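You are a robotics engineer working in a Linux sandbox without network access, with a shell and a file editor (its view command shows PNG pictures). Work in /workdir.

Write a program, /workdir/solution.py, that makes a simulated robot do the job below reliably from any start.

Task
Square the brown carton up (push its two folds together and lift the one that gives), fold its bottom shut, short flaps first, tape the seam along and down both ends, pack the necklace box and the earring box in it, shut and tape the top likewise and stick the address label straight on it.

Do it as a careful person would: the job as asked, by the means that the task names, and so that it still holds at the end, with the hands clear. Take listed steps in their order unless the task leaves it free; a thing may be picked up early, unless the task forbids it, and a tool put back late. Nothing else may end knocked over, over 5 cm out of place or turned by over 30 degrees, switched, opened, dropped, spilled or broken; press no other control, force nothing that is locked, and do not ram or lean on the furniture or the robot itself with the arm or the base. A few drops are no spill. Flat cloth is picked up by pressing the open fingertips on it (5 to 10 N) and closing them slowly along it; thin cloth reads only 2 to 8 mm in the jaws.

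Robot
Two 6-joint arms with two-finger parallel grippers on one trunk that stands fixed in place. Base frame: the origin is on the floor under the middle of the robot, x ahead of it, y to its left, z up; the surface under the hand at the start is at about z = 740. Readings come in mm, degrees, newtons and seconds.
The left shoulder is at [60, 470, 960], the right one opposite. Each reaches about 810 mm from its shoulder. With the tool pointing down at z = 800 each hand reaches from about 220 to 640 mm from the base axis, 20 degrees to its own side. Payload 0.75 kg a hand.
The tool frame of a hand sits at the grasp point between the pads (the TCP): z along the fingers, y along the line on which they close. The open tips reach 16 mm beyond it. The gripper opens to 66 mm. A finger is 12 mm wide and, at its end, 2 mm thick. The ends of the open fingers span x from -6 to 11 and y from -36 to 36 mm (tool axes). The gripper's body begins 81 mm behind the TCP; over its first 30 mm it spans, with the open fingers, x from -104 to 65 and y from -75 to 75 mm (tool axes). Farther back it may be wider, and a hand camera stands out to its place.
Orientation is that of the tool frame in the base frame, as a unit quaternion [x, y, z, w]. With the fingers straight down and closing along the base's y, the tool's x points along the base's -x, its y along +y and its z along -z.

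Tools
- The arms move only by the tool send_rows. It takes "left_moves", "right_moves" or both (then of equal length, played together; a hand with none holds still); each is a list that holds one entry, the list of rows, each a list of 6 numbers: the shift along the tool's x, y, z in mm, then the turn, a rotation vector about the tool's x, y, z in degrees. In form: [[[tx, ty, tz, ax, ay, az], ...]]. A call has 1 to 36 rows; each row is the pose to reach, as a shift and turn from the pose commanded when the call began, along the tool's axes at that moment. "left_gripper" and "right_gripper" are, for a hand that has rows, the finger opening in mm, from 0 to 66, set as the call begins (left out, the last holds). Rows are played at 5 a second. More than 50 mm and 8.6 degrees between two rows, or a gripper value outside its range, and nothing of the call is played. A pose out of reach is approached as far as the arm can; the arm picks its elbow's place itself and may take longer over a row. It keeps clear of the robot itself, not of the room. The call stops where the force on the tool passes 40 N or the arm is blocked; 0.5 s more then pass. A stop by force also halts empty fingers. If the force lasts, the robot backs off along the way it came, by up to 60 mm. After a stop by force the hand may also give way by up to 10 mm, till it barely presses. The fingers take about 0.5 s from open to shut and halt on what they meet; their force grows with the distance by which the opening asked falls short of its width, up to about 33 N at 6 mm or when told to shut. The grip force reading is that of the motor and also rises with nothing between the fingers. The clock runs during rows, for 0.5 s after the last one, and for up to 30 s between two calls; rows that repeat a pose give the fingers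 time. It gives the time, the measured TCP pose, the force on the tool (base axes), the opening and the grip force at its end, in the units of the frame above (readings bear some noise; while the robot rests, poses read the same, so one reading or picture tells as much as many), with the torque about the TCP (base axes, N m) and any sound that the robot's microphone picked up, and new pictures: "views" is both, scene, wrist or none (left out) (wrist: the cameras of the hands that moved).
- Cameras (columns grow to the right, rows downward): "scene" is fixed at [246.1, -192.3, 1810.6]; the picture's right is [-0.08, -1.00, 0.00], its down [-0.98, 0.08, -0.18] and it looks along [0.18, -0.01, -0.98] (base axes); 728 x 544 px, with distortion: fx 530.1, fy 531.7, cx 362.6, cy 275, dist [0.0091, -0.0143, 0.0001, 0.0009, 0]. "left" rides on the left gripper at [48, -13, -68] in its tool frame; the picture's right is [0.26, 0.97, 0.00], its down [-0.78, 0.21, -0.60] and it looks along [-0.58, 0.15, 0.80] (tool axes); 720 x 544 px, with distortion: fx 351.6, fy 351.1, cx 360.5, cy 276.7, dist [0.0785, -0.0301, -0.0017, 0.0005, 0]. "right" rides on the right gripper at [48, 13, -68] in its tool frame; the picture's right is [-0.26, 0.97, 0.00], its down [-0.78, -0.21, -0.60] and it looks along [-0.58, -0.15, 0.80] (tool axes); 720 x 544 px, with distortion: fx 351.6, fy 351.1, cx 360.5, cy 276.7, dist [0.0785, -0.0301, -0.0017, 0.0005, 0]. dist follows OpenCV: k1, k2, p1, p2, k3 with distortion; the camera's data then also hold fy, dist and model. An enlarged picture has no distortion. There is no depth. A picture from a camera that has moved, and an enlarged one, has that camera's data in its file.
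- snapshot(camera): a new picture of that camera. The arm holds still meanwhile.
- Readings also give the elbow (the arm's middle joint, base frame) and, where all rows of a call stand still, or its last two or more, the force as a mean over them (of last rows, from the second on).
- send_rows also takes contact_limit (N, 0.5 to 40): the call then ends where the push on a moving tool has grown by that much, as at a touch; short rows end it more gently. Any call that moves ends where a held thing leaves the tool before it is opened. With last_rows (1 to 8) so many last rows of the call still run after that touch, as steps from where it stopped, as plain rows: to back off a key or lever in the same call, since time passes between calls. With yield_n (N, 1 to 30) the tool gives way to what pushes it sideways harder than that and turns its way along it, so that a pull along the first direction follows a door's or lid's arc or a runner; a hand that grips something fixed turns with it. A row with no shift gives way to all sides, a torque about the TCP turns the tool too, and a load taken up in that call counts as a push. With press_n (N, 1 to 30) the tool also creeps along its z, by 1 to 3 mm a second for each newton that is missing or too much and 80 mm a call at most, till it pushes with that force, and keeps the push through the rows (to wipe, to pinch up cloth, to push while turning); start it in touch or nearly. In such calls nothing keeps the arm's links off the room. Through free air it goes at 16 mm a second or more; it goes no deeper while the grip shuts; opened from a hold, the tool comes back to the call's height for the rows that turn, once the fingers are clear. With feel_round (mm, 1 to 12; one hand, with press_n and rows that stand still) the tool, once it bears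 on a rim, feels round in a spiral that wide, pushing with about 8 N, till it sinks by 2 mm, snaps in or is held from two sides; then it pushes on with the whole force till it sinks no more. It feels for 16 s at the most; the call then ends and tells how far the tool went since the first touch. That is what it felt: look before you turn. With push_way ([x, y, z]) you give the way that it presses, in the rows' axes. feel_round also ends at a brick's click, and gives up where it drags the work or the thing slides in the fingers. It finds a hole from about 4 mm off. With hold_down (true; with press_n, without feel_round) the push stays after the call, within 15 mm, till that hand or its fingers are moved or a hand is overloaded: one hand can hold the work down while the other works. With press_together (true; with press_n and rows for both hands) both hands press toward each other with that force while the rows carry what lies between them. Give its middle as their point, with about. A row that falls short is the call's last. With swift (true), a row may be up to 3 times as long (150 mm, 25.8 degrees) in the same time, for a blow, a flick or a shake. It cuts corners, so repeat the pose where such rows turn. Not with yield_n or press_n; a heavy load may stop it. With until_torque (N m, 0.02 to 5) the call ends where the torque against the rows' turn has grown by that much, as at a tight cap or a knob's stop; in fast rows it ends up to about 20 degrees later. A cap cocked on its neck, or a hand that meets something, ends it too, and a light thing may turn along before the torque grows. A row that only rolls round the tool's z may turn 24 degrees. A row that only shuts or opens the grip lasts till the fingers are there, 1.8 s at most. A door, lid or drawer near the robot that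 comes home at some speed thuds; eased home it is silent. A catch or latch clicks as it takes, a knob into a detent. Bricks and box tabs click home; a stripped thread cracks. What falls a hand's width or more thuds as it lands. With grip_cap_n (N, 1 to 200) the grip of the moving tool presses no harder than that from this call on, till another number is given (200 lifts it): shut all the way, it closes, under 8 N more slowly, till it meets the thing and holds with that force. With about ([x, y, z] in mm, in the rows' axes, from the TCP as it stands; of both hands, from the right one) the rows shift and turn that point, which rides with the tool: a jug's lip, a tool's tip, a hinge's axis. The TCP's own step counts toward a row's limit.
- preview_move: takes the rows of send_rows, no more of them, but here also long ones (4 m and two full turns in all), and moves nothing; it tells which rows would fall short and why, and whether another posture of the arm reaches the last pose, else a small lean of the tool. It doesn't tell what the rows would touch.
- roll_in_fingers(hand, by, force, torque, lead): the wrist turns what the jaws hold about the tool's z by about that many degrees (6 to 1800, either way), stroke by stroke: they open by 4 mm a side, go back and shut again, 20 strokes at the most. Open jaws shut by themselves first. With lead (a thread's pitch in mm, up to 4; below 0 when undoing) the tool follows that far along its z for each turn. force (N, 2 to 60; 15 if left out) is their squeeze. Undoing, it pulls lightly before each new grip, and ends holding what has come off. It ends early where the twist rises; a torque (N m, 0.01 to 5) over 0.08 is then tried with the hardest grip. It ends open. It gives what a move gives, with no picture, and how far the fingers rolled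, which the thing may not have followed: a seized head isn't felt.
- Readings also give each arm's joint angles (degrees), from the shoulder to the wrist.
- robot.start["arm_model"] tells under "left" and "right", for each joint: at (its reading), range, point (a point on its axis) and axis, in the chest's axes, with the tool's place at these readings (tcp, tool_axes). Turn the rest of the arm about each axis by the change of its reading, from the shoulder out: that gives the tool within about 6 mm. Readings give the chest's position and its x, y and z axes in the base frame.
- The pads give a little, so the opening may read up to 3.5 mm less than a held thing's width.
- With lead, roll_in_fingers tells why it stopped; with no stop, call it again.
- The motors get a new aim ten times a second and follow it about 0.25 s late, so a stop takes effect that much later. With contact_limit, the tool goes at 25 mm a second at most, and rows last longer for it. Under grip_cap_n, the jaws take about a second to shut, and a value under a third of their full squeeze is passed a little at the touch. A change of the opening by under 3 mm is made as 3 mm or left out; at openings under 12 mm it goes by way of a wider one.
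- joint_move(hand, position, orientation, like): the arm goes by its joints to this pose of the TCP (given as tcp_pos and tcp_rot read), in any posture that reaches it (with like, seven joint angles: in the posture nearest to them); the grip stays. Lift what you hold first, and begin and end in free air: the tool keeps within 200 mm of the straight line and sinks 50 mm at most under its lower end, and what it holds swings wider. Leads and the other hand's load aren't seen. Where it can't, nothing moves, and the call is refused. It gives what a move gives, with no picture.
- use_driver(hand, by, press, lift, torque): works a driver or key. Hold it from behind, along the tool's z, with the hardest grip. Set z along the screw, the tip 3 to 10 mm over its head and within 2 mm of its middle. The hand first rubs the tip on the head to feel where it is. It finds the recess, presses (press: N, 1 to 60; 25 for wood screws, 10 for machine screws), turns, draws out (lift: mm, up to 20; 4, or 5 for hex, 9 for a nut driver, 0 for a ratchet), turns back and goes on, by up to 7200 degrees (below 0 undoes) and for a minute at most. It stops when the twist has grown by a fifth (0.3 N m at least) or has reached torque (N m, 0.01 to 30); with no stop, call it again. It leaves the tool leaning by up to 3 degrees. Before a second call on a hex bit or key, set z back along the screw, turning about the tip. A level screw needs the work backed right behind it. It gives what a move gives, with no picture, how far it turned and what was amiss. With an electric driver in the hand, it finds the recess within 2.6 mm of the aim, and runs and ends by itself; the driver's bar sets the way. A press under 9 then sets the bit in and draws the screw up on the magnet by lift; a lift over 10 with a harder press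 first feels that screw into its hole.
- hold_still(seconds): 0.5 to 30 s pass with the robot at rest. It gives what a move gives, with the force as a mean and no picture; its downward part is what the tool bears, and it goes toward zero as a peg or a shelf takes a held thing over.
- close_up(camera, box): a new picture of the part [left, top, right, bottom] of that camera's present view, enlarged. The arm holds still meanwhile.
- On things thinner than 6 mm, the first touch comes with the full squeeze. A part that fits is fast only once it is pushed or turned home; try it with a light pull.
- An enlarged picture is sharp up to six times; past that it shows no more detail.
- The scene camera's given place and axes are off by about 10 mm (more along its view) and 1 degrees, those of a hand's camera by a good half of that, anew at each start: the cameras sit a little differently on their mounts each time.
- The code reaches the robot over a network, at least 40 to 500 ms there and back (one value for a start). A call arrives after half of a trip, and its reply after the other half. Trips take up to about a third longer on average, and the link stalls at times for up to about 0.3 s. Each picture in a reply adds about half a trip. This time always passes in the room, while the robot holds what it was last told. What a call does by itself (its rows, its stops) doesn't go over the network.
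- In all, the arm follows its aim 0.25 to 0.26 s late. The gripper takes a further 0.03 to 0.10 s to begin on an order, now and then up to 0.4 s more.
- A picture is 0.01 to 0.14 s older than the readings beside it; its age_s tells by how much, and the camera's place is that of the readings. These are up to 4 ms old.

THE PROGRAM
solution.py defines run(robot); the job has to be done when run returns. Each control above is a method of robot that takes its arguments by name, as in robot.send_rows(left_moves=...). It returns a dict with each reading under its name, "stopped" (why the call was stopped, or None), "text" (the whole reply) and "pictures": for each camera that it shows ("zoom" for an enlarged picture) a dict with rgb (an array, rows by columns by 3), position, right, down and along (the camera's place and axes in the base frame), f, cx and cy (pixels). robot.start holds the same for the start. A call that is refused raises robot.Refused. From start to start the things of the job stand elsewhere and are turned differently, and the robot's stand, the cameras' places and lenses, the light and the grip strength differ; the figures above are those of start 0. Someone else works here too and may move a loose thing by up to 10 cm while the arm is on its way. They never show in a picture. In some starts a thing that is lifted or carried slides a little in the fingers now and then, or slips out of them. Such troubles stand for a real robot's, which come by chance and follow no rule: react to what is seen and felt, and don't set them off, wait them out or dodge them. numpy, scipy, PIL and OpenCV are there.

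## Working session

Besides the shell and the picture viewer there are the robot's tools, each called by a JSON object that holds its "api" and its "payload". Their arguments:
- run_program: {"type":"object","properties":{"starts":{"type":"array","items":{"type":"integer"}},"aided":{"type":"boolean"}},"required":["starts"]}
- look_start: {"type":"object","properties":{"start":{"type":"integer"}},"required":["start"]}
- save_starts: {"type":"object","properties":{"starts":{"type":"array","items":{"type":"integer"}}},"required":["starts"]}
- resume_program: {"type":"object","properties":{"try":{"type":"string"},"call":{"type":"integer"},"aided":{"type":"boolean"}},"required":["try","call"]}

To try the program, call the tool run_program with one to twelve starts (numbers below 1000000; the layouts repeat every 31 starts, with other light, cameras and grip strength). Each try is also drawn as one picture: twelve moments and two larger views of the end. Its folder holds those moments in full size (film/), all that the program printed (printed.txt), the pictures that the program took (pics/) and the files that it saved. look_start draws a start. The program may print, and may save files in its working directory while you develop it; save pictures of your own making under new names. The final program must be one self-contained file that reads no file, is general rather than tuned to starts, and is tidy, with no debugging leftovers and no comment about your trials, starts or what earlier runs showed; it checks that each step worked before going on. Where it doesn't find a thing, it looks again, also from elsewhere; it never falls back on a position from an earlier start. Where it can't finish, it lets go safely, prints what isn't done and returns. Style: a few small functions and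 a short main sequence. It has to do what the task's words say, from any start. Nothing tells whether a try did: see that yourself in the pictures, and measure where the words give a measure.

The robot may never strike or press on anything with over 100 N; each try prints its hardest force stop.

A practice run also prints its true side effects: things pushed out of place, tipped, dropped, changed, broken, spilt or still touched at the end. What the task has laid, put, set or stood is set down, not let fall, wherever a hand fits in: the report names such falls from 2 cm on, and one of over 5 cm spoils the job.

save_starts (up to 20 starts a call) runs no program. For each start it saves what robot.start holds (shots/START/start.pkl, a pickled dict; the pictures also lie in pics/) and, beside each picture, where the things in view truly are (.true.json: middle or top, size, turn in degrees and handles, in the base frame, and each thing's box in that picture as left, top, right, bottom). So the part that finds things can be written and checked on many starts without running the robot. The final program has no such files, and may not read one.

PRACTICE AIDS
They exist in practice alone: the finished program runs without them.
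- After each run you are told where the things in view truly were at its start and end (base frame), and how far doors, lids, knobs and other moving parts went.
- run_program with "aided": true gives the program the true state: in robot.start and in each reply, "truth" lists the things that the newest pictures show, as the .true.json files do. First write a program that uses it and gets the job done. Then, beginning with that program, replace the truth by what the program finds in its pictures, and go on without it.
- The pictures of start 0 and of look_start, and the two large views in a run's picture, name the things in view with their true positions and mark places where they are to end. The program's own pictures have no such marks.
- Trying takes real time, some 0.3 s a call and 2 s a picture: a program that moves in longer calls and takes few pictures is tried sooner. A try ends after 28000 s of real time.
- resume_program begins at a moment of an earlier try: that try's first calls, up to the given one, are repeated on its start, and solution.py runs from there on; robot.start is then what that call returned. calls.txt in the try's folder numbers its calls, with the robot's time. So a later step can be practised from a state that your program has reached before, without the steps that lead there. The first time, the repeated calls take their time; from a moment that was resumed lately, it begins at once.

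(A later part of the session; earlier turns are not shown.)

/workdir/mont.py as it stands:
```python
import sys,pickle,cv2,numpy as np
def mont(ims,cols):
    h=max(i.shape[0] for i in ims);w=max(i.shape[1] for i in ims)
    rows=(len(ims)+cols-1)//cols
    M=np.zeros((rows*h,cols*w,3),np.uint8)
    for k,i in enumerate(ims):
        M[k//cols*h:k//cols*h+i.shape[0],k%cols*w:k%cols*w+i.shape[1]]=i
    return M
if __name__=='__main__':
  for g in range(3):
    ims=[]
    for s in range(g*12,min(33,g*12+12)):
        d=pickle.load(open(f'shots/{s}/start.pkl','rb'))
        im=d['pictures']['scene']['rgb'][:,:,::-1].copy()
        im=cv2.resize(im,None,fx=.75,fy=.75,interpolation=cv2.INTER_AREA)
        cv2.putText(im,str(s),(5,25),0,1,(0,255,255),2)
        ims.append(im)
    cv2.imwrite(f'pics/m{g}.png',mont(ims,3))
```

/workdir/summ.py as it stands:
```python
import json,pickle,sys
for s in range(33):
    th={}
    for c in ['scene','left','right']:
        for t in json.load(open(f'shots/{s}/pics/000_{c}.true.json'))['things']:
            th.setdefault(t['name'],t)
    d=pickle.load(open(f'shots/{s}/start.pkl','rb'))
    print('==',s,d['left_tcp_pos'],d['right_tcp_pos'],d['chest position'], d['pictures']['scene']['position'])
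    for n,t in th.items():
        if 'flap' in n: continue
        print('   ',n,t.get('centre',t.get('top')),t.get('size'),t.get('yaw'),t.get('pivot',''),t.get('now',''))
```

View /workdir/pics/m0.png

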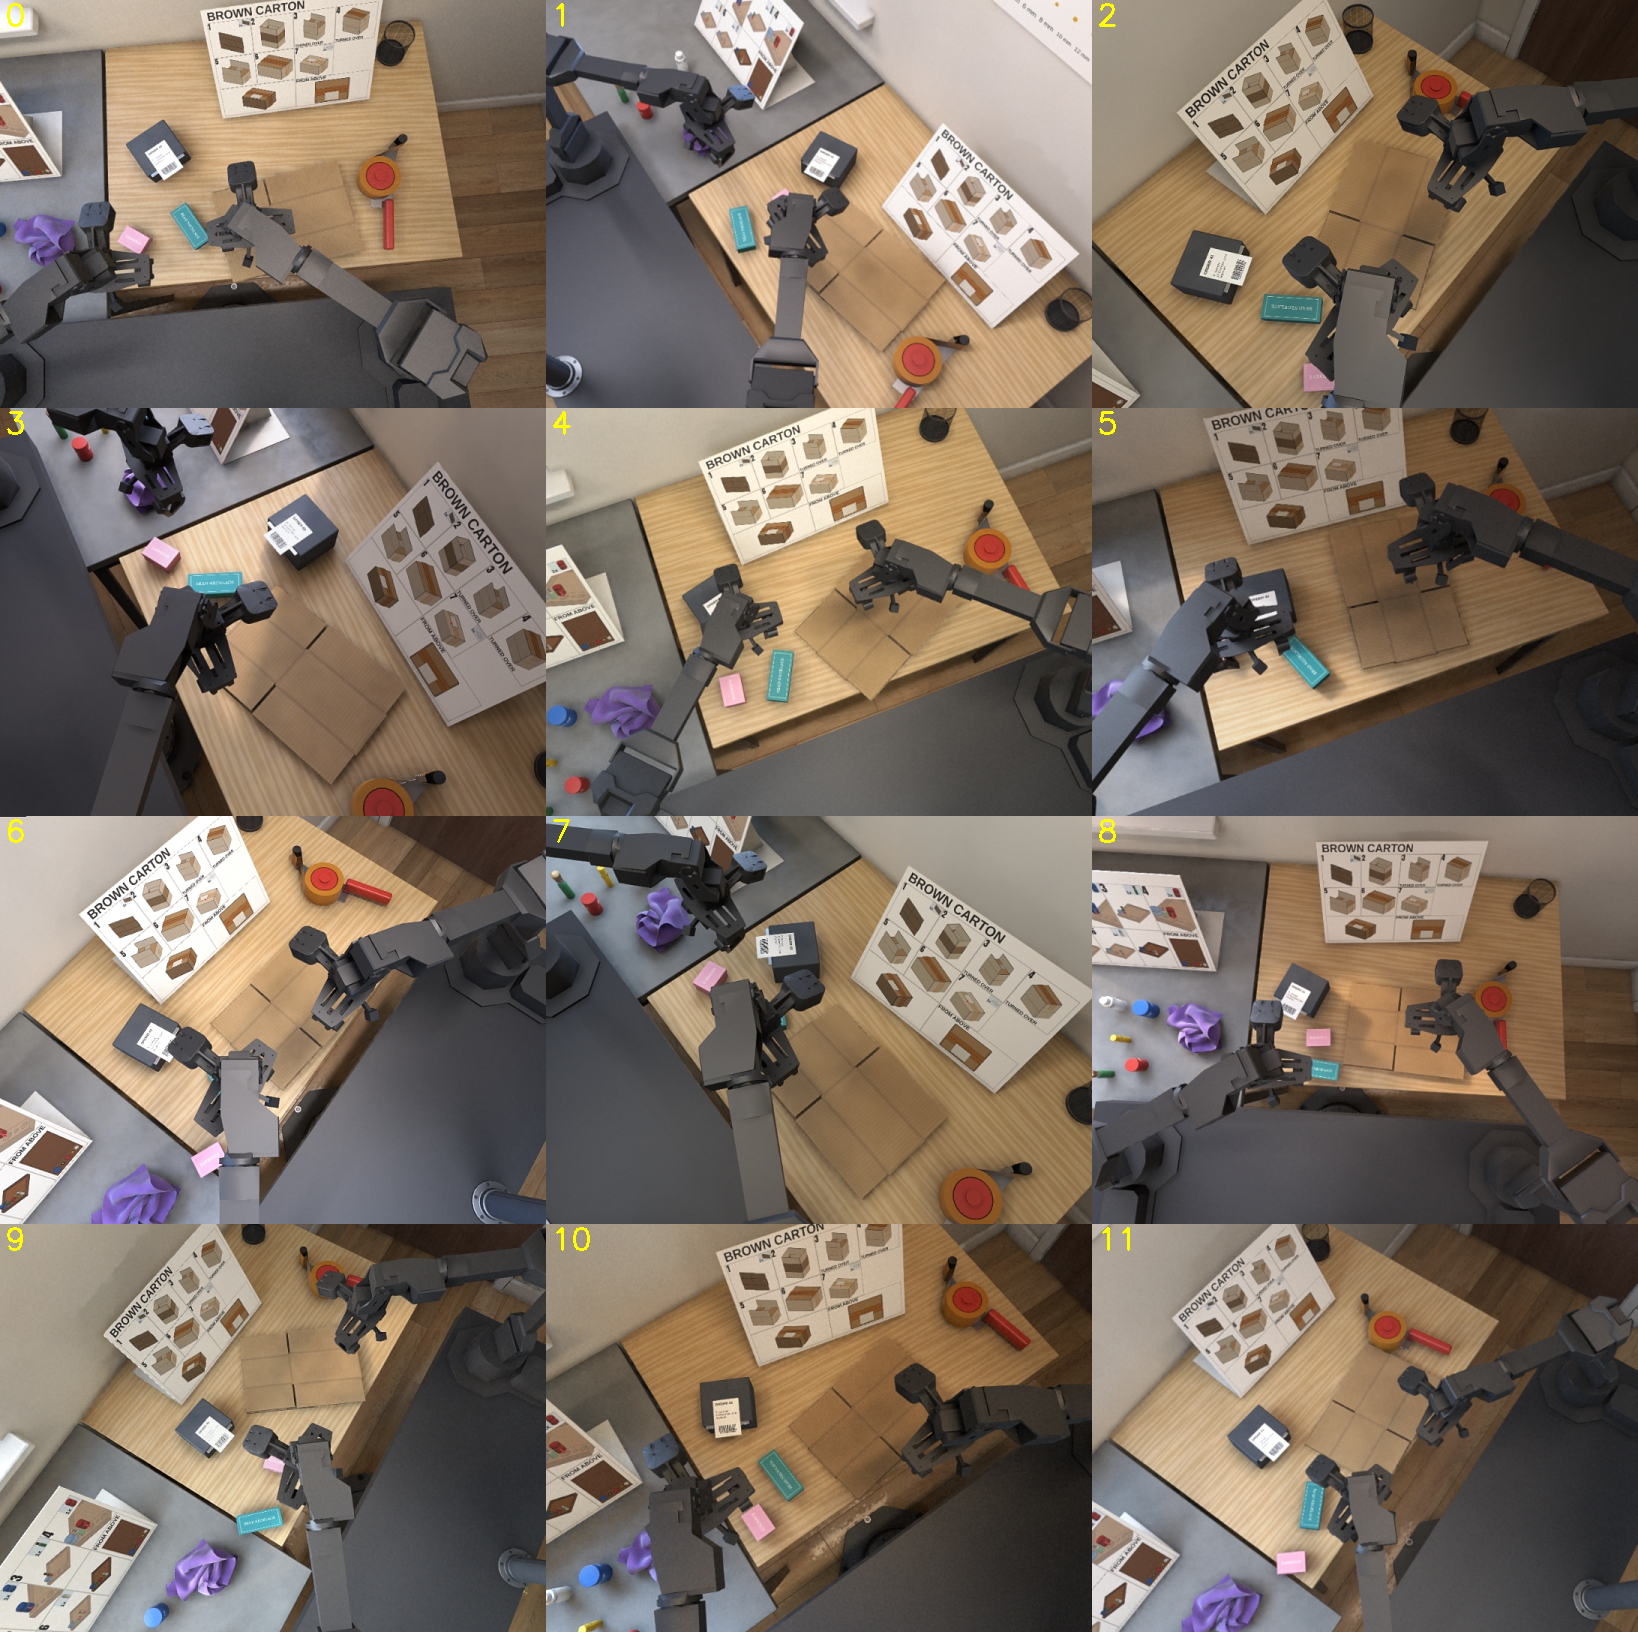

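View /workdir/pics/m1.png

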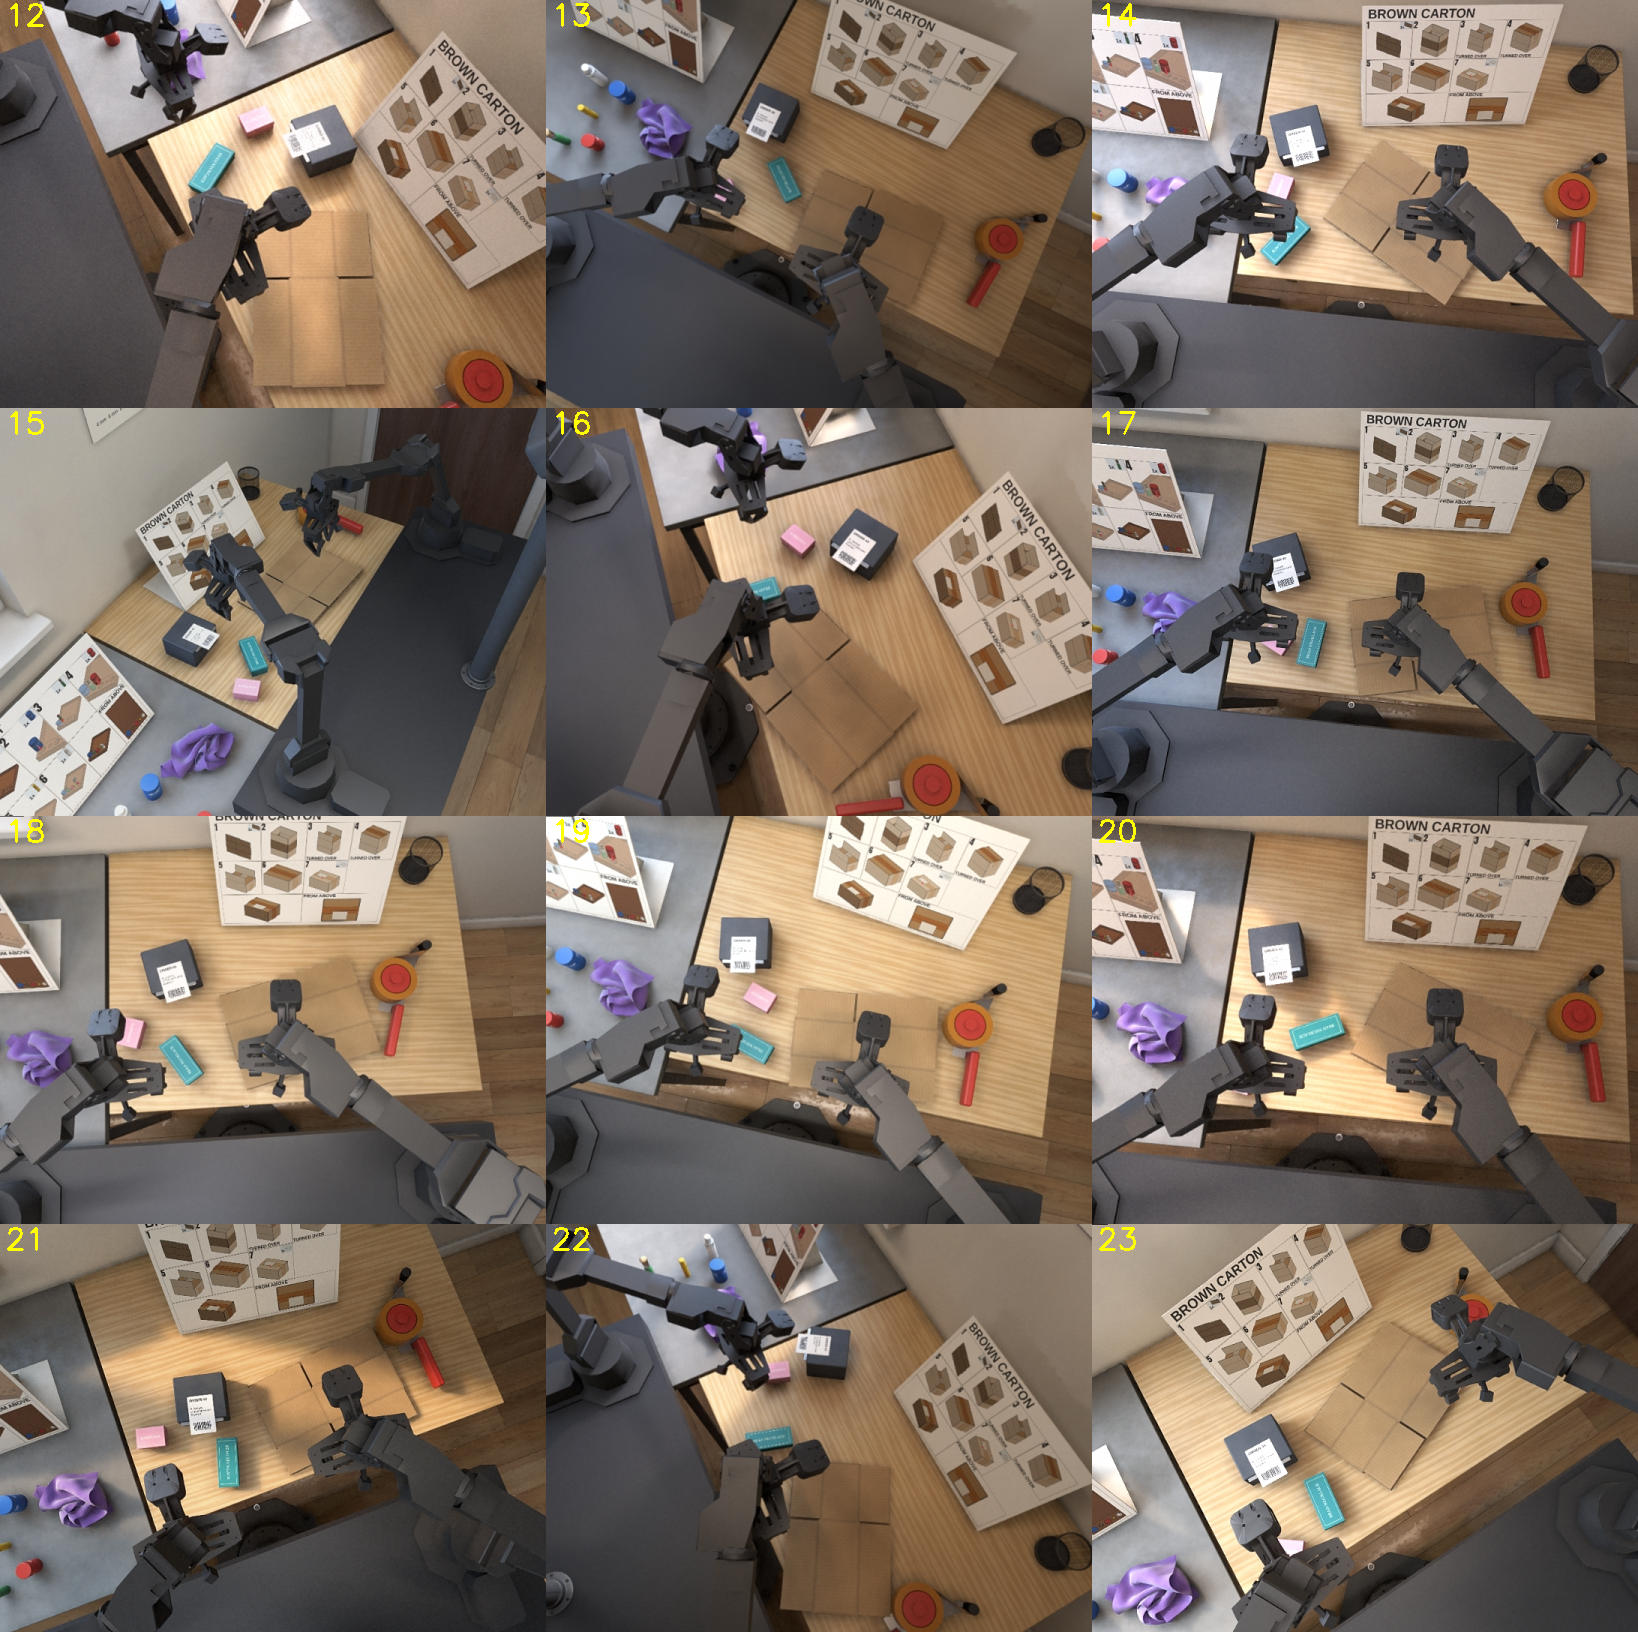

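View /workdir/pics/m2.png

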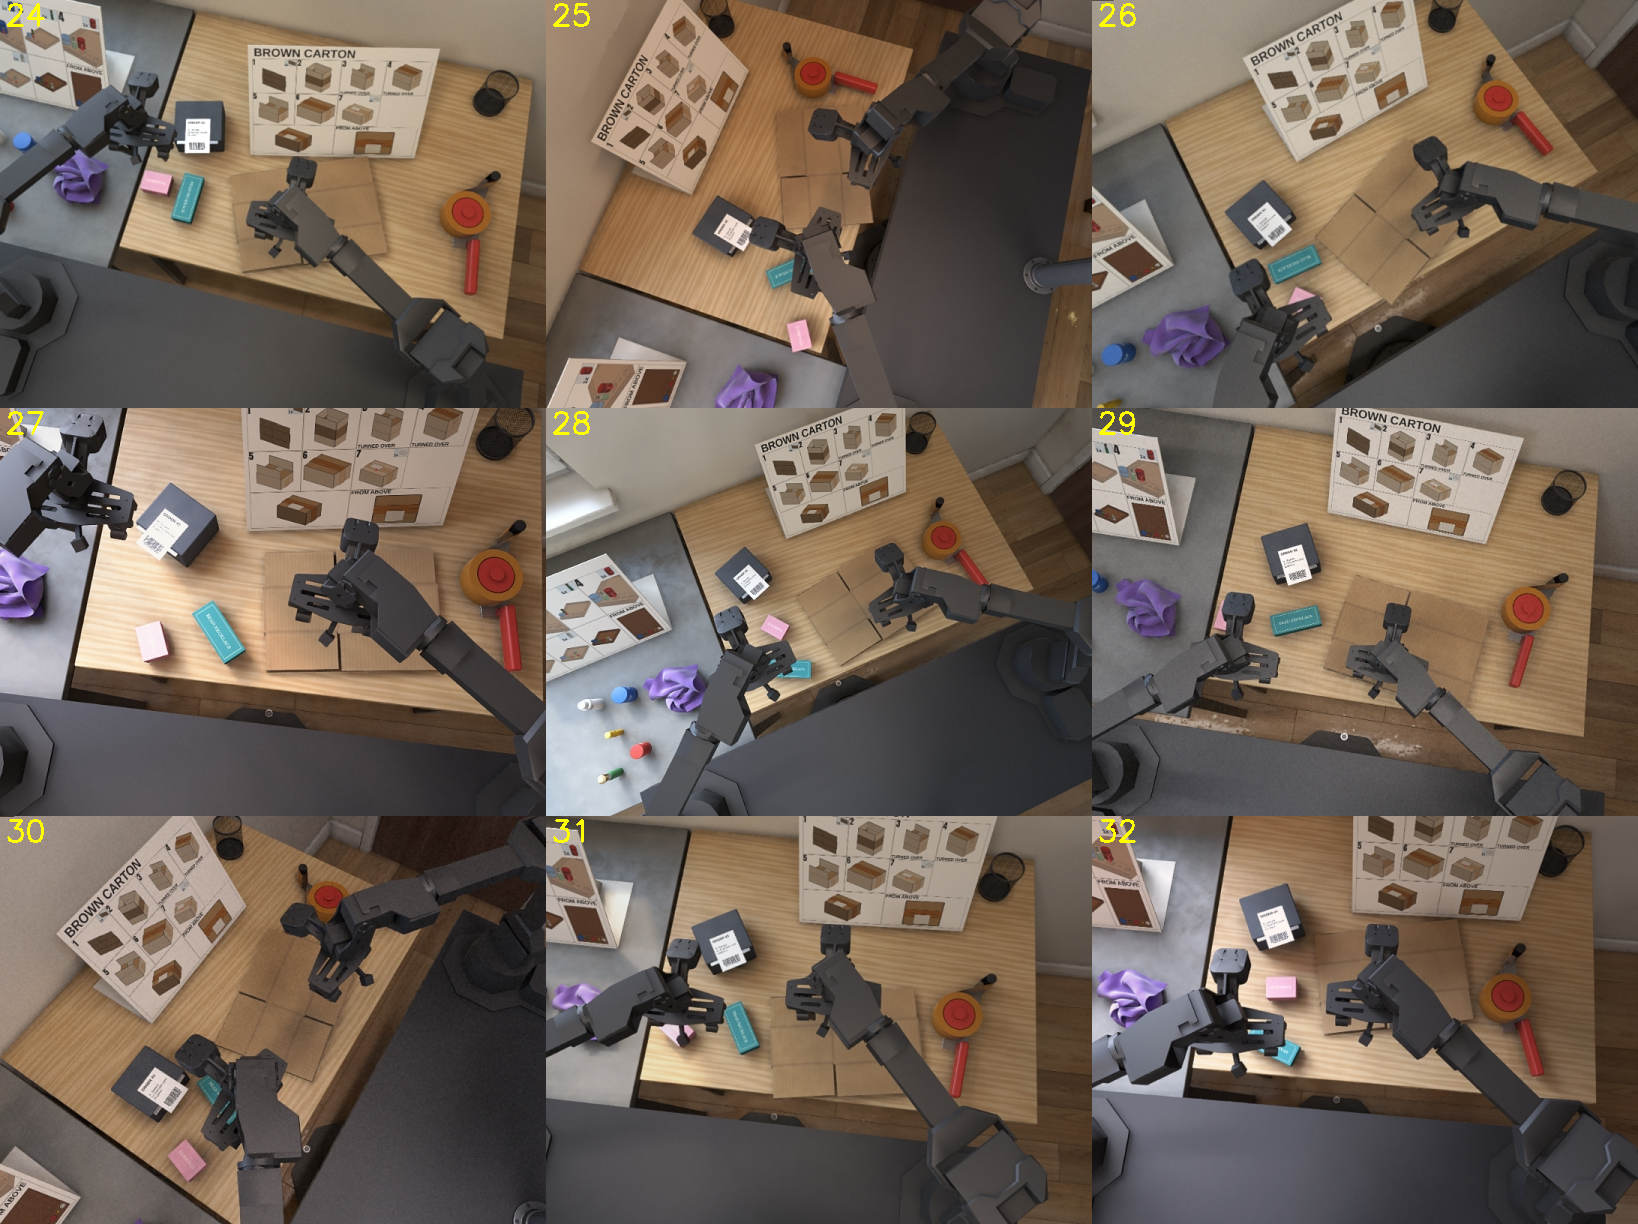

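```bash
cd /workdir; python3 summ.py | tail -n +228 | grep -E "==|brown carton \[|tape gun|leaflet"; cat > solution.py <<'E'
import json, numpy as np
def run(robot):
    print([a for a in dir(robot) if not a.startswith('_')])
    print(json.dumps(robot.start['truth'],indent=0)[:200])
    r=robot.close_up(camera='scene',box=[260,0,520,165])
    print(r['text']); print({k:(v if k!='rgb' else v.shape) for k,v in r['pictures']['zoom'].items()})
    r=robot.close_up(camera='scene',box=[420,160,600,340])
    print(r.get('truth'))
    r=robot.close_up(camera='scene',box=[150,140,280,260])
    r=robot.close_up(camera='scene',box=[390,0,520,80])
    r=robot.close_up(camera='scene',box=[260,0,400,80])
    r=robot.close_up(camera='scene',box=[280,60,400,160])
    r=robot.close_up(camera='scene',box=[385,60,505,160])
E
```

```text
== 23 [279.4, 78.2, 1072.4] [412.3, -318.9, 1009.4] [0.0, -0.1, 959.9] [ 261.4  -12.7 1710.7]
    brown carton [507.0, -187.0, 742.0] [210.0, 101.0, 4.0] -67.0  
    red tape gun [569.0, -560.0, 769.0] [307.0, 125.0, 58.0] 5.0  
== 24 [405.8, 262.1, 1012.9] [285.1, -54.6, 1041.8] [-0.0, -0.0, 959.9] [  41.   -87.  2050.2]
    brown carton [406.0, -10.0, 742.0] [210.0, 101.0, 4.0] -68.0  
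== 25 [319.5, 153.1, 1054.3] [283.6, -61.4, 1074.1] [0.1, -0.0, 960.1] [ 290.5  212.3 1777.9]
    brown carton [367.0, -68.0, 742.0] [210.0, 101.0, 4.0] -68.0  
== 26 [318.6, 155.1, 1039.8] [370.3, -193.6, 991.4] [-0.1, -0.1, 959.9] [ 278.1   39.  1752. ]
    brown carton [424.0, -93.0, 742.0] [210.0, 101.0, 4.0] -71.0  
== 27 [433.7, 297.8, 1024.2] [345.9, -74.6, 982.5] [0.0, 0.1, 960.0] [ 173.7   20.8 1732.5]
    brown carton [416.0, -67.0, 742.0] [210.0, 101.0, 4.0] -83.0  
    carton leaflet [697.0, -99.0, 873.0] [420.0, 193.0, 265.0] -81.0  
== 28 [306.1, 178.4, 1073.3] [322.6, -145.8, 1007.5] [-0.2, -0.0, 960.0] [ 225.7   67.6 1770.5]
    brown carton [405.0, -78.0, 742.0] [210.0, 101.0, 4.0] -81.0  
    red tape gun [457.0, -449.0, 769.0] [307.0, 125.0, 58.0] 7.0  
== 29 [304.7, 181.0, 1069.0] [343.6, -85.5, 976.4] [0.0, -0.1, 959.9] [ 205.6  -43.5 2065.5]
    brown carton [471.0, -64.0, 742.0] [210.0, 101.0, 4.0] -99.0  
== 30 [326.1, 138.5, 1020.0] [319.8, -151.5, 1021.6] [-0.1, 0.1, 960.0] [ 219.4  227.8 1687.9]
    brown carton [423.0, -121.0, 742.0] [210.0, 101.0, 4.0] -80.0  
== 31 [347.4, 69.5, 985.8] [371.7, -191.8, 1035.2] [0.1, 0.0, 960.0] [ 164.4 -197.5 1792.8]
    brown carton [374.0, -156.0, 742.0] [210.0, 101.0, 4.0] -81.0  
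    red tape gun [436.0, -491.0, 769.0] [307.0, 125.0, 58.0] -8.0  
== 32 [274.5, 93.6, 1066.3] [338.3, -104.1, 1044.9] [0.0, 0.1, 960.1] [ 191.9 -100.5 1776.7]
    brown carton [491.0, -74.0, 742.0] [210.0, 101.0, 4.0] -79.0  
    red tape gun [435.0, -432.0, 769.0] [307.0, 125.0, 58.0] 17.0  
```

{"api": "run_program", "payload": {"starts": [0], "aided": true}}

```text
start 0: the program ran to its end; ended at 3 s after 7 calls; force stops 0; side effects: none; picture: runs/003_start0/film.png
truly, at the start (base frame, mm): brown carton middle [374.0, -156.0, 742.0], turned -81.0 degrees; necklace box middle [393.0, 24.0, 755.0], turned 120.0 degrees; brown carton inside top [330.0, -163.0, 818.0], turned -81.0 degrees; earring box middle [369.0, 173.0, 757.0], turned 145.0 degrees; address label middle [564.0, 72.0, 815.0], turned -60.0 degrees; brown carton left bottom flap middle [285.0, -140.0, 748.0], turned to 0.0 degrees (shut 90.0, open 0.0); brown carton left wall middle [369.0, -126.0, 748.0], turned to 2.0 degrees (shut 90.0, open 0.0); brown carton front bottom flap middle [286.0, -170.0, 742.0], turned to 0.0 degrees (shut 90.0, open 0.0); brown carton left top flap middle [453.0, -113.0, 748.0], turned to 0.0 degrees (shut 90.0, open 0.0); brown carton front top flap middle [461.0, -142.0, 742.0], turned to 0.0 degrees (shut 90.0, open 0.0); brown carton back bottom flap middle [310.0, -318.0, 751.0], turned to 0.0 degrees (shut 90.0, open 0.0); brown carton back wall middle [398.0, -304.0, 751.0], turned to 178.0 degrees (shut 90.0, open 0.0); brown carton back top flap middle [485.0, -290.0, 751.0], turned to 0.0 degrees (shut 90.0, open 0.0); label feeder middle [597.0, 91.0, 777.0], turned -60.0 degrees; duster middle [386.0, 402.0, 760.0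], its own corners [[372.0, 421.0, 741.0], [335.0, 330.0, 746.0], [440.0, 340.0, 741.0], [442.0, 512.0, 741.0]], 18% lying open
truly, at the end (base frame, mm): brown carton middle [374.0, -156.0, 742.0], turned -81.0 degrees; necklace box middle [393.0, 24.0, 755.0], turned 120.0 degrees; brown carton inside top [330.0, -163.0, 818.0], turned -81.0 degrees; earring box middle [369.0, 173.0, 757.0], turned 145.0 degrees; address label middle [564.0, 72.0, 815.0], turned -60.0 degrees; brown carton left bottom flap middle [285.0, -140.0, 748.0], turned to 0.0 degrees (shut 90.0, open 0.0); brown carton left wall middle [369.0, -126.0, 748.0], turned to 2.0 degrees (shut 90.0, open 0.0); brown carton front bottom flap middle [286.0, -170.0, 742.0], turned to 0.0 degrees (shut 90.0, open 0.0); brown carton left top flap middle [453.0, -113.0, 748.0], turned to 0.0 degrees (shut 90.0, open 0.0); brown carton front top flap middle [461.0, -142.0, 742.0], turned to 0.0 degrees (shut 90.0, open 0.0); brown carton back bottom flap middle [310.0, -318.0, 751.0], turned to 0.0 degrees (shut 90.0, open 0.0); brown carton back wall middle [398.0, -304.0, 751.0], turned to 178.0 degrees (shut 90.0, open 0.0); brown carton back top flap middle [485.0, -290.0, 751.0], turned to 0.0 degrees (shut 90.0, open 0.0); label feeder middle [597.0, 91.0, 777.0], turned -60.0 degrees; duster middle [386.0, 402.0, 760.0], its own corners [[372.0, 421.0, 741.0], [335.0, 330.0, 746.0], [440.0, 340.0, 741.0], [442.0, 512.0, 741.0]], 18% lying open
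truly, parts that move: brown carton left bottom flap turns from 90 (shut) to 0 (open) degrees: 0 at the start, 0 to 0 on the way, 0 at the end; brown carton left wall turns from 90 (shut) to 0 (open) degrees: 2 at the start, 2 to 2 on the way, 2 at the end; brown carton front bottom flap turns from 90 (shut) to 0 (open) degrees: 0 at the start, 0 to 0 on the way, 0 at the end; brown carton left top flap turns from 90 (shut) to 0 (open) degrees: 0 at the start, 0 to 0 on the way, 0 at the end; brown carton front top flap turns from 90 (shut) to 0 (open) degrees: 0 at the start, 0 to 0 on the way, 0 at the end; brown carton back bottom flap turns from 90 (shut) to 0 (open) degrees: 0 at the start, 0 to 0 on the way, 0 at the end; brown carton back wall turns from 90 (shut) to 0 (open) degrees: 178 at the start, 178 to 178 on the way, 178 at the end; brown carton back top flap turns from 90 (shut) to 0 (open) degrees: 0 at the start, 0 to 0 on the way, 0 at the end
aw': -81.0}, {'name': 'earring box', 'centre': [369.0, 173.0, 757.0], 'size': [50.0, 70.0, 34.0], 'yaw': 145.0, 'tilt': 0, 'foot_top_z': [740.0, 774.0]}, {'name': 'address label', 'centre': [564.0, 72.0, 815.0], 'size': [60.0, 90.0, 0.0], 'yaw': -60.0, 'tilt': 0, 'foot_top_z': [814.0, 816.0]}, {'name': 'brown carton left bottom flap', 'centre': [285.0, -140.0, 748.0], 'handles': [[259.0, -168.0, 749.0]], 'moves': 'turns', 'axis': [0.16, -0.99, 0.03], 'pivot': [323.0, -134.0, 748.0], 'now': 0.0, 'shut_open': [90.0, 0.0]}, {'name': 'brown carton left wall', 'centre': [369.0, -126.0, 748.0], 'moves': 'turns', 'axis': [-0.99, -0.16, 0.0], 'pivot': [381.0, -200.0, 749.0], 'now': 2.0, 'shut_open': [90.0, 0.0]}, {'name': 'brown carton front bottom flap', 'centre': [286.0, -170.0, 742.0], 'handles': [[251.0, -141.0, 742.0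]], 'moves': 'turns', 'axis': [-0.16, 0.99, 0.0], 'pivot': [324.0, -164.0, 742.0], 'now': 0.0, 'shut_open': [90.0, 0.0]}, {'name': 'brown carton left top flap', 'centre': [453.0, -113.0, 748.0], 'handles': [[482.0, -108.0, 748.0]], 'moves': 'turns', 'axis': [-0.16, 0.99, -0.03], 'pivot': [415.0, -119.0, 748.0], 'now': 0.0, 'shut_open': [90.0, 0.0]}, {'name': 'brown carton front top flap', 'centre': [461.0, -142.0, 742.0], 'handles': [[491.0, -137.0, 742.0]], 'moves': 'turns', 'axis': [0.16, -0.99, 0.0], 'pivot': [424.0, -148.0, 742.0], 'now': 0.0, 'shut_open': [90.0, 0.0]}, {'name': 'brown carton back bottom flap', 'centre': [310.0, -318.0, 751.0], 'handles': [[286.0, -357.0, 751.0]], 'moves': 'turns', 'axis': [0.16, -0.99, 0.0], 'pivot': [348.0, -312.0, 751.0], 'now': 0.0, 'shut_open': [90.0, 0.0]}, {'name': 'brown carton back wall', 'centre': [398.0, -304.0, 751.0], 'moves': 'turns', 'axis': [-0.99, -0.16, 0.0], 'pivot': [414.0, -408.0, 749.0], 'now': 178.0, 'shut_open': [90.0, 0.0]}, {'name': 'brown carton back top flap', 'centre': [485.0, -290.0, 751.0], 'handles': [[515.0, -285.0, 751.0]], 'moves': 'turns', 'axis': [-0.16, 0.99, 0.0], 'pivot': [448.0, -296.0, 751.0], 'now': 0.0, 'shut_open': [90.0, 0.0]}, {'name': 'label feeder', 'centre': [597.0, 91.0, 777.0], 'size': [120.0, 118.0, 75.0], 'yaw': -60.0, 'tilt': 0, 'foot_top_z': [740.0, 815.0]}, {'name': 'duster', 'centre': [386.0, 402.0, 760.0], 'corners': [[342.0, 444.0, 763.0], [335.0, 330.0, 746.0], [440.0, 340.0, 741.0], [442.0, 512.0, 741.0]], 'top_z': 809.0, 'own_corners': [[372.0, 421.0, 741.0], [335.0, 330.0, 746.0], [440.0, 340.0, 741.0], [442.0, 512.0, 741.0]], 'lies_open': 0.18}]
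```

```bash
cd /workdir; ls -R runs/003_start0 | head -50; cat runs/003_start0/calls.txt; head -c 2500 runs/003_start0/printed.txt | head -c 2200; python3 -c "
import cv2,glob
from mont import mont
fs=sorted(glob.glob('runs/003_start0/pics/*zoom*.png'))
print(fs)
ims=[cv2.imread(f) for f in fs]
print([i.shape for i in ims])
cv2.imwrite('pics/a.png',mont(ims[3:7],2))
cv2.imwrite('pics/b.png',mont(ims[1:3],2))
"
```

```text
runs/003_start0:
calls.txt
film
film.png
pics
printed.txt
solution.py

runs/003_start0/film:
00_0s.png
01_0s.png
02_0s.png
03_0s.png
04_0s.png
05_0s.png
06_3s.png
07_3s.png
08_3s.png
09_3s.png
10_3s.png
11_3s.png

runs/003_start0/pics:
000_left.json
000_left.png
000_right.json
000_right.png
000_scene.json
000_scene.png
001_zoom.json
001_zoom.png
002_zoom.json
002_zoom.png
003_zoom.json
003_zoom.png
004_zoom.json
004_zoom.png
005_zoom.json
005_zoom.png
006_zoom.json
006_zoom.png
007_zoom.json
007_zoom.png
1 0.2 s close_up
2 0.5 s close_up
3 0.9 s close_up
4 1.2 s close_up
5 1.6 s close_up
6 2.0 s close_up
7 2.4 s close_up
['Refused', 'start']
[
{
"name": "brown carton",
"centre": [
374.0,
-156.0,
742.0
],
"size": [
210.0,
101.0,
4.0
],
"yaw": -81.0,
"tilt": 0,
"foot_top_z": [
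740.0,
743.0
]
},
{
"name": "necklace box",
"centre": [
393.0,
2
2.80 times; it has an f, cx and cy of its own
{'position': array([ 246.1, -192.3, 1810.6]), 'right': array([-0.0811, -0.9967,  0.    ]), 'down': array([-0.9811,  0.0798, -0.1761]), 'along': array([ 0.1755, -0.0143, -0.9844]), 'f': 1485.9, 'cx': 287.7, 'cy': 777.1, 'age_s': 0.121, 'rgb': (543, 728, 3)}
[{'name': 'brown carton', 'centre': [374.0, -156.0, 742.0], 'size': [210.0, 101.0, 4.0], 'yaw': -81.0, 'tilt': 0, 'foot_top_z': [740.0, 743.0]}, {'name': 'necklace box', 'centre': [393.0, 24.0, 755.0], 'size': [50.0, 120.0, 30.0], 'yaw': 120.0, 'tilt': 0, 'foot_top_z': [740.0, 770.0]}, {'name': 'brown carton inside', 'top': [330.0, -163.0, 818.0], 'size': [198.0, 138.0], 'yaw': -81.0}, {'name': 'earring box', 'centre': [369.0, 173.0, 757.0], 'size': [50.0, 70.0, 34.0], 'yaw': 145.0, 'tilt': 0, 'foot_top_z': [740.0, 774.0]}, {'name': 'address label', 'centre': [564.0, 72.0, 815.0], 'size': [60.0, 90.0, 0.0], 'yaw': -60.0, 'tilt': 0, 'foot_top_z': [814.0, 816.0]}, {'name': 'brown carton left bottom flap', 'centre': [285.0, -140.0, 748.0], 'handles': [[259.0, -168.0, 749.0]], 'moves': 'turns', 'axis': [0.16, -0.99, 0.03], 'pivot': [323.0, -134.0, 748.0], 'now': 0.0, 'shut_open': [90.0, 0.0]}, {'name': 'brown carton left wall', 'centre': [369.0, -126.0, 748.0], 'moves': 'turns', 'axis': [-0.99, -0.16, 0.0], 'pivot': [381.0, -200.0, 749.0], 'now': 2.0, 'shut_open': [90.0, 0.0]}, {'name': 'brown carton front bottom flap', 'centre': [286.0, -170.0, 742.0], 'handles': [[251.0, -141.0, 742.0]], 'moves': 'turns', 'axis': [-0.16, 0.99, 0.0], 'pivot': [324.0, -164.0, 742.0], 'now': 0.0, 'shut_open': [90.0, 0.0]}, {'name': 'brown carton left top flap', 'centre': [453.0, -113.0, 748.0], 'handles': [[482.0, -108.0, 748.0]],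 'moves': 'turns', 'axis': [-0.16, 0.99, -0.03], 'pivot': [415.0, -119.0, 748.0], 'now': 0.0, 'shut_open': [90.0, 0.0]}, {'name': 'brown carton front top flap', 'centre': [461.0, -142.0, 742.0], 'handles': [[491.0, -137.0, 742.0]], 'moves': 't['runs/003_start0/pics/001_zoom.png', 'runs/003_start0/pics/002_zoom.png', 'runs/003_start0/pics/003_zoom.png', 'runs/003_start0/pics/004_zoom.png', 'runs/003_start0/pics/005_zoom.png', 'runs/003_start0/pics/006_zoom.png', 'runs/003_start0/pics/007_zoom.png']
[(543, 728, 3), (543, 728, 3), (543, 728, 3), (543, 728, 3), (543, 728, 3), (543, 728, 3), (543, 728, 3)]
```

View /workdir/pics/a.png

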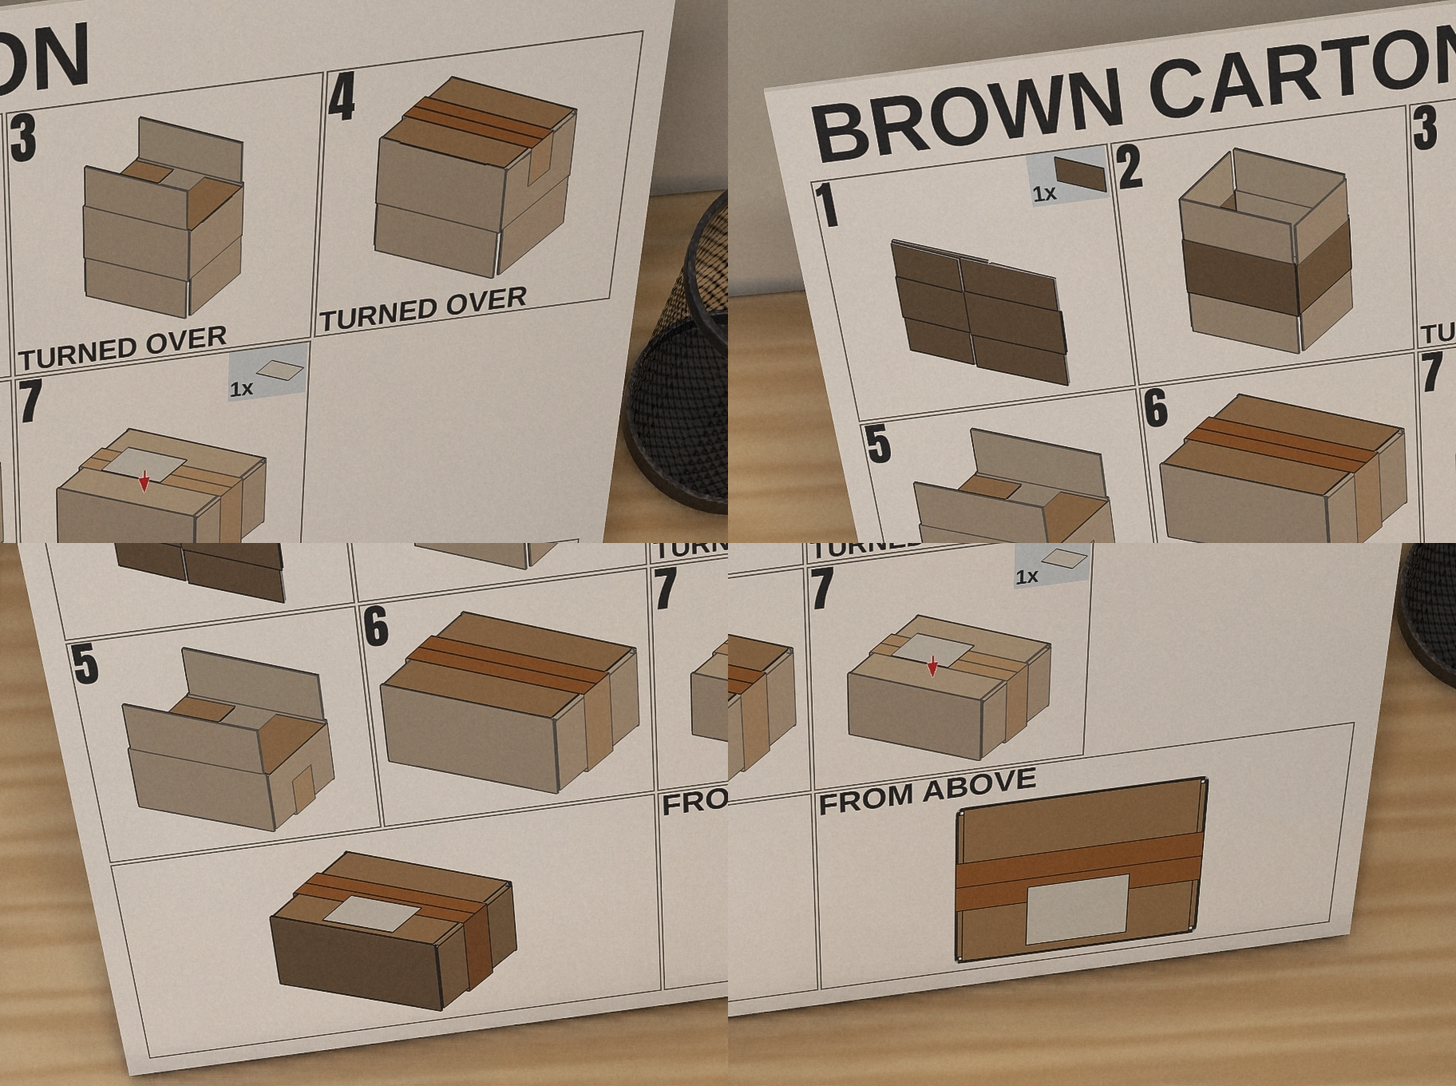

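View /workdir/pics/b.png

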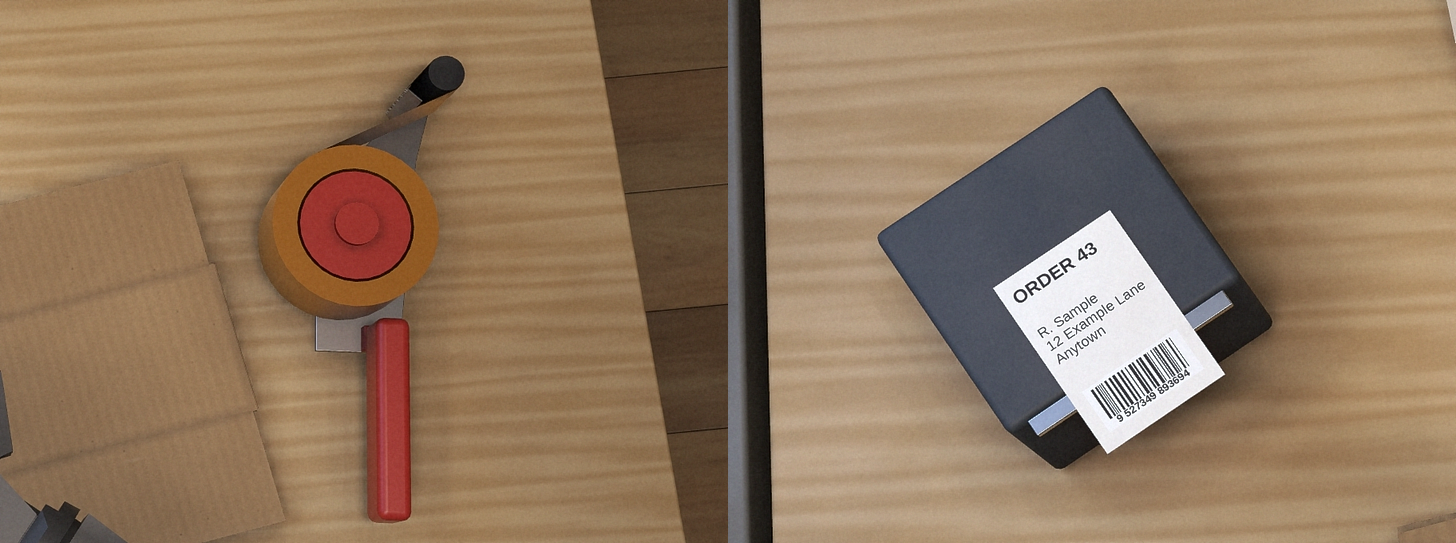

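```bash
mkdir -p /workdir/dev; cd /workdir
python3 - <<'E'
import pickle,numpy as np
for s in (0,1,5):
  d=pickle.load(open(f'shots/{s}/start.pkl','rb'))
  for h in ('left','right'):
    m=d['arm_model'][h]
    P=np.array(m['point']);print(h,m['at'],np.linalg.norm(P[3]-P[1]),np.linalg.norm(P[5]-P[3]),np.linalg.norm(np.array(m['tcp'])-P[5]))
    u=P[3]-P[1];f=P[5]-P[3];t=np.array(m['tcp'])-P[5]
    el=lambda v:np.degrees(np.arctan2(v[2],np.hypot(*v[:2])))
    print('  elev',el(u),el(f),el(t),'az',np.degrees(np.arctan2(f[1],f[0])),m['range'])
E
```

```text
left [60.24, 15.22, 0.0, 70.07, -0.02, 95.45, 60.13] 305.789862487297 300.0413471506886 199.8162656041795
  elev 63.55806946577684 4.7220461960344045 -89.26892782102314 az -60.24561218588716 [[-175.0, 175.0], [-104.0, 70.0], [0.0, 0.0], [2.0, 178.0], [-175.0, 175.0], [-105.0, 126.0], [-175.0, 175.0]]
right [50.71, 10.32, 0.0, 80.96, 0.04, 89.23, 50.59] 305.88308223894956 300.02774871668123 199.70783660137124
  elev 68.44946266286604 -1.2986954245697673 -89.49241897923203 az 50.69580921123338 [[-175.0, 175.0], [-104.0, 70.0], [0.0, 0.0], [2.0, 178.0], [-175.0, 175.0], [-105.0, 126.0], [-175.0, 175.0]]
left [49.97, 5.73, 0.0, 82.79, -0.02, 92.24, 49.87] 305.8993461908672 299.9764324076143 199.7164239615761
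  elev 73.04297532689162 1.470868762412081 -89.26519403001248 az -49.96447398027134 [[-175.0, 175.0], [-104.0, 70.0], [0.0, 0.0], [2.0, 178.0], [-175.0, 175.0], [-105.0, 126.0], [-175.0, 175.0]]
right [52.79, 21.05, 0.0, 68.82, -0.07, 91.03, 52.67] 305.878096633283 299.9660980844335 199.8233219621774
  elev 57.71855546586777 0.13370538309837288 -89.12461054584597 az 52.79010605315976 [[-175.0, 175.0], [-104.0, 70.0], [0.0, 0.0], [2.0, 178.0], [-175.0, 175.0], [-105.0, 126.0], [-175.0, 175.0]]
left [51.55, 15.24, 0.0, 78.14, 0.0, 87.4, 51.44] 305.8818726240573 299.95663019843386 199.8182674331854
  elev 63.523435071134394 -3.382904916805354 -89.2252490665305 az -51.54937584572446 [[-175.0, 175.0], [-104.0, 70.0], [0.0, 0.0], [2.0, 178.0], [-175.0, 175.0], [-105.0, 126.0], [-175.0, 175.0]]
right [41.91, 12.7, 0.0, 80.26, 0.0, 87.76, 41.84] 305.8615536480517 300.0078332310675 199.71534743228926
  elev 66.08375969451107 -2.9615231809067963 -89.28968243473497 az 41.92893309346781 [[-175.0, 175.0], [-104.0, 70.0], [0.0, 0.0], [2.0, 178.0], [-175.0, 175.0], [-105.0, 126.0], [-175.0, 175.0]]
```

```bash
cd /workdir; cat > dev/lib0.py <<'E'
import json, time, pickle
import numpy as np
import cv2
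from scipy.spatial.transform import Rotation as Rot, Slerp

def unit(v):
    v = np.asarray(v, float); return v/np.linalg.norm(v)
def rot(axis, deg):
    return Rot.from_rotvec(unit(axis)*np.radians(deg)).as_matrix()
def tool(z, y):
    z = unit(z); y = unit(np.asarray(y, float)-z*np.dot(y, z))
    return np.column_stack([np.cross(y, z), y, z])
def ang(A, B):
    return np.degrees(Rot.from_matrix(A.T@B).magnitude())
def pose(r, h):
    return np.array(r[h+'_tcp_pos']), Rot.from_quat(r[h+'_tcp_rot']).as_matrix()
DOWN = tool([0,0,-1],[0,1,0])
np.set_printoptions(precision=1, suppress=True, linewidth=200)
E
cat > dev/e1.py <<'E'
def run(robot):
    def jm(h,p,R):
        r=robot.joint_move(hand=h,position=list(map(float,p)),orientation=Rot.from_matrix(R).as_quat().tolist())
        q,Q=pose(r,h)
        print('jm',h,p,'err',q-p,np.degrees(Rot.from_matrix(Q@R.T).as_rotvec()),r['t'],r[h+'_wrist_force'],r[h+'_joint angles'])
        return r
    t0=time.time()
    r=jm('right',np.array([400,-480,950.]),DOWN)
    print(r['text'], r.keys())
    r=robot.preview_move(right_moves=[[[0,0,0,0,0,0],[-600,0,0,0,0,0]]]); print(r)
    for k in range(3):
        r=robot.send_rows(right_moves=[[[0,0,0,0,0,0]]]); print(r['right_tcp_pos'],r['right_tcp_rot'],r['t'])
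    r=robot.send_rows(right_moves=[[[0,0,10,0,0,0]]],views='wrist'); print(r['text'])
    r=robot.send_rows(right_moves=[[[0,0,-10,0,0,0]]]); print(r['right_tcp_pos'],r['right_tcp_rot'],r['t'])
    for d in ([20,0,0],[-20,0,0],[0,20,0],[0,-20,0],[0,0,2],[0,0,2],[0,0,2],[0,0,-6]):
        r=robot.send_rows(right_moves=[[d+[0,0,0]]]); print(d,r['right_tcp_pos'],r['right_tcp_rot'],r['t'],r['right_wrist_force'])
    print('wall',time.time()-t0)
    # look at the gun from its left, front and right
    R=rot([0,0,1],-90)@DOWN
    jm('right',np.array([520,-400,830.]),R); robot.snapshot(camera='right')
    R=rot([1,0,0],-25)@rot([0,0,1],-90)@DOWN
    jm('right',np.array([550,-410,810.]),R); robot.snapshot(camera='right')
    jm('right',np.array([520,-480,900.]),DOWN); robot.snapshot(camera='right')
    R=rot([0,0,1],90)@DOWN
    jm('right',np.array([520,-590,900.]),R); robot.snapshot(camera='right')
    R=rot([1,0,0],15)@rot([0,0,1],90)@DOWN
    jm('right',np.array([540,-590,810.]),R); robot.snapshot(camera='right')
    robot.snapshot(camera='scene')
    print('wall',time.time()-t0)
E
cat dev/lib0.py dev/e1.py > solution.py
```

```text
(no output)
```

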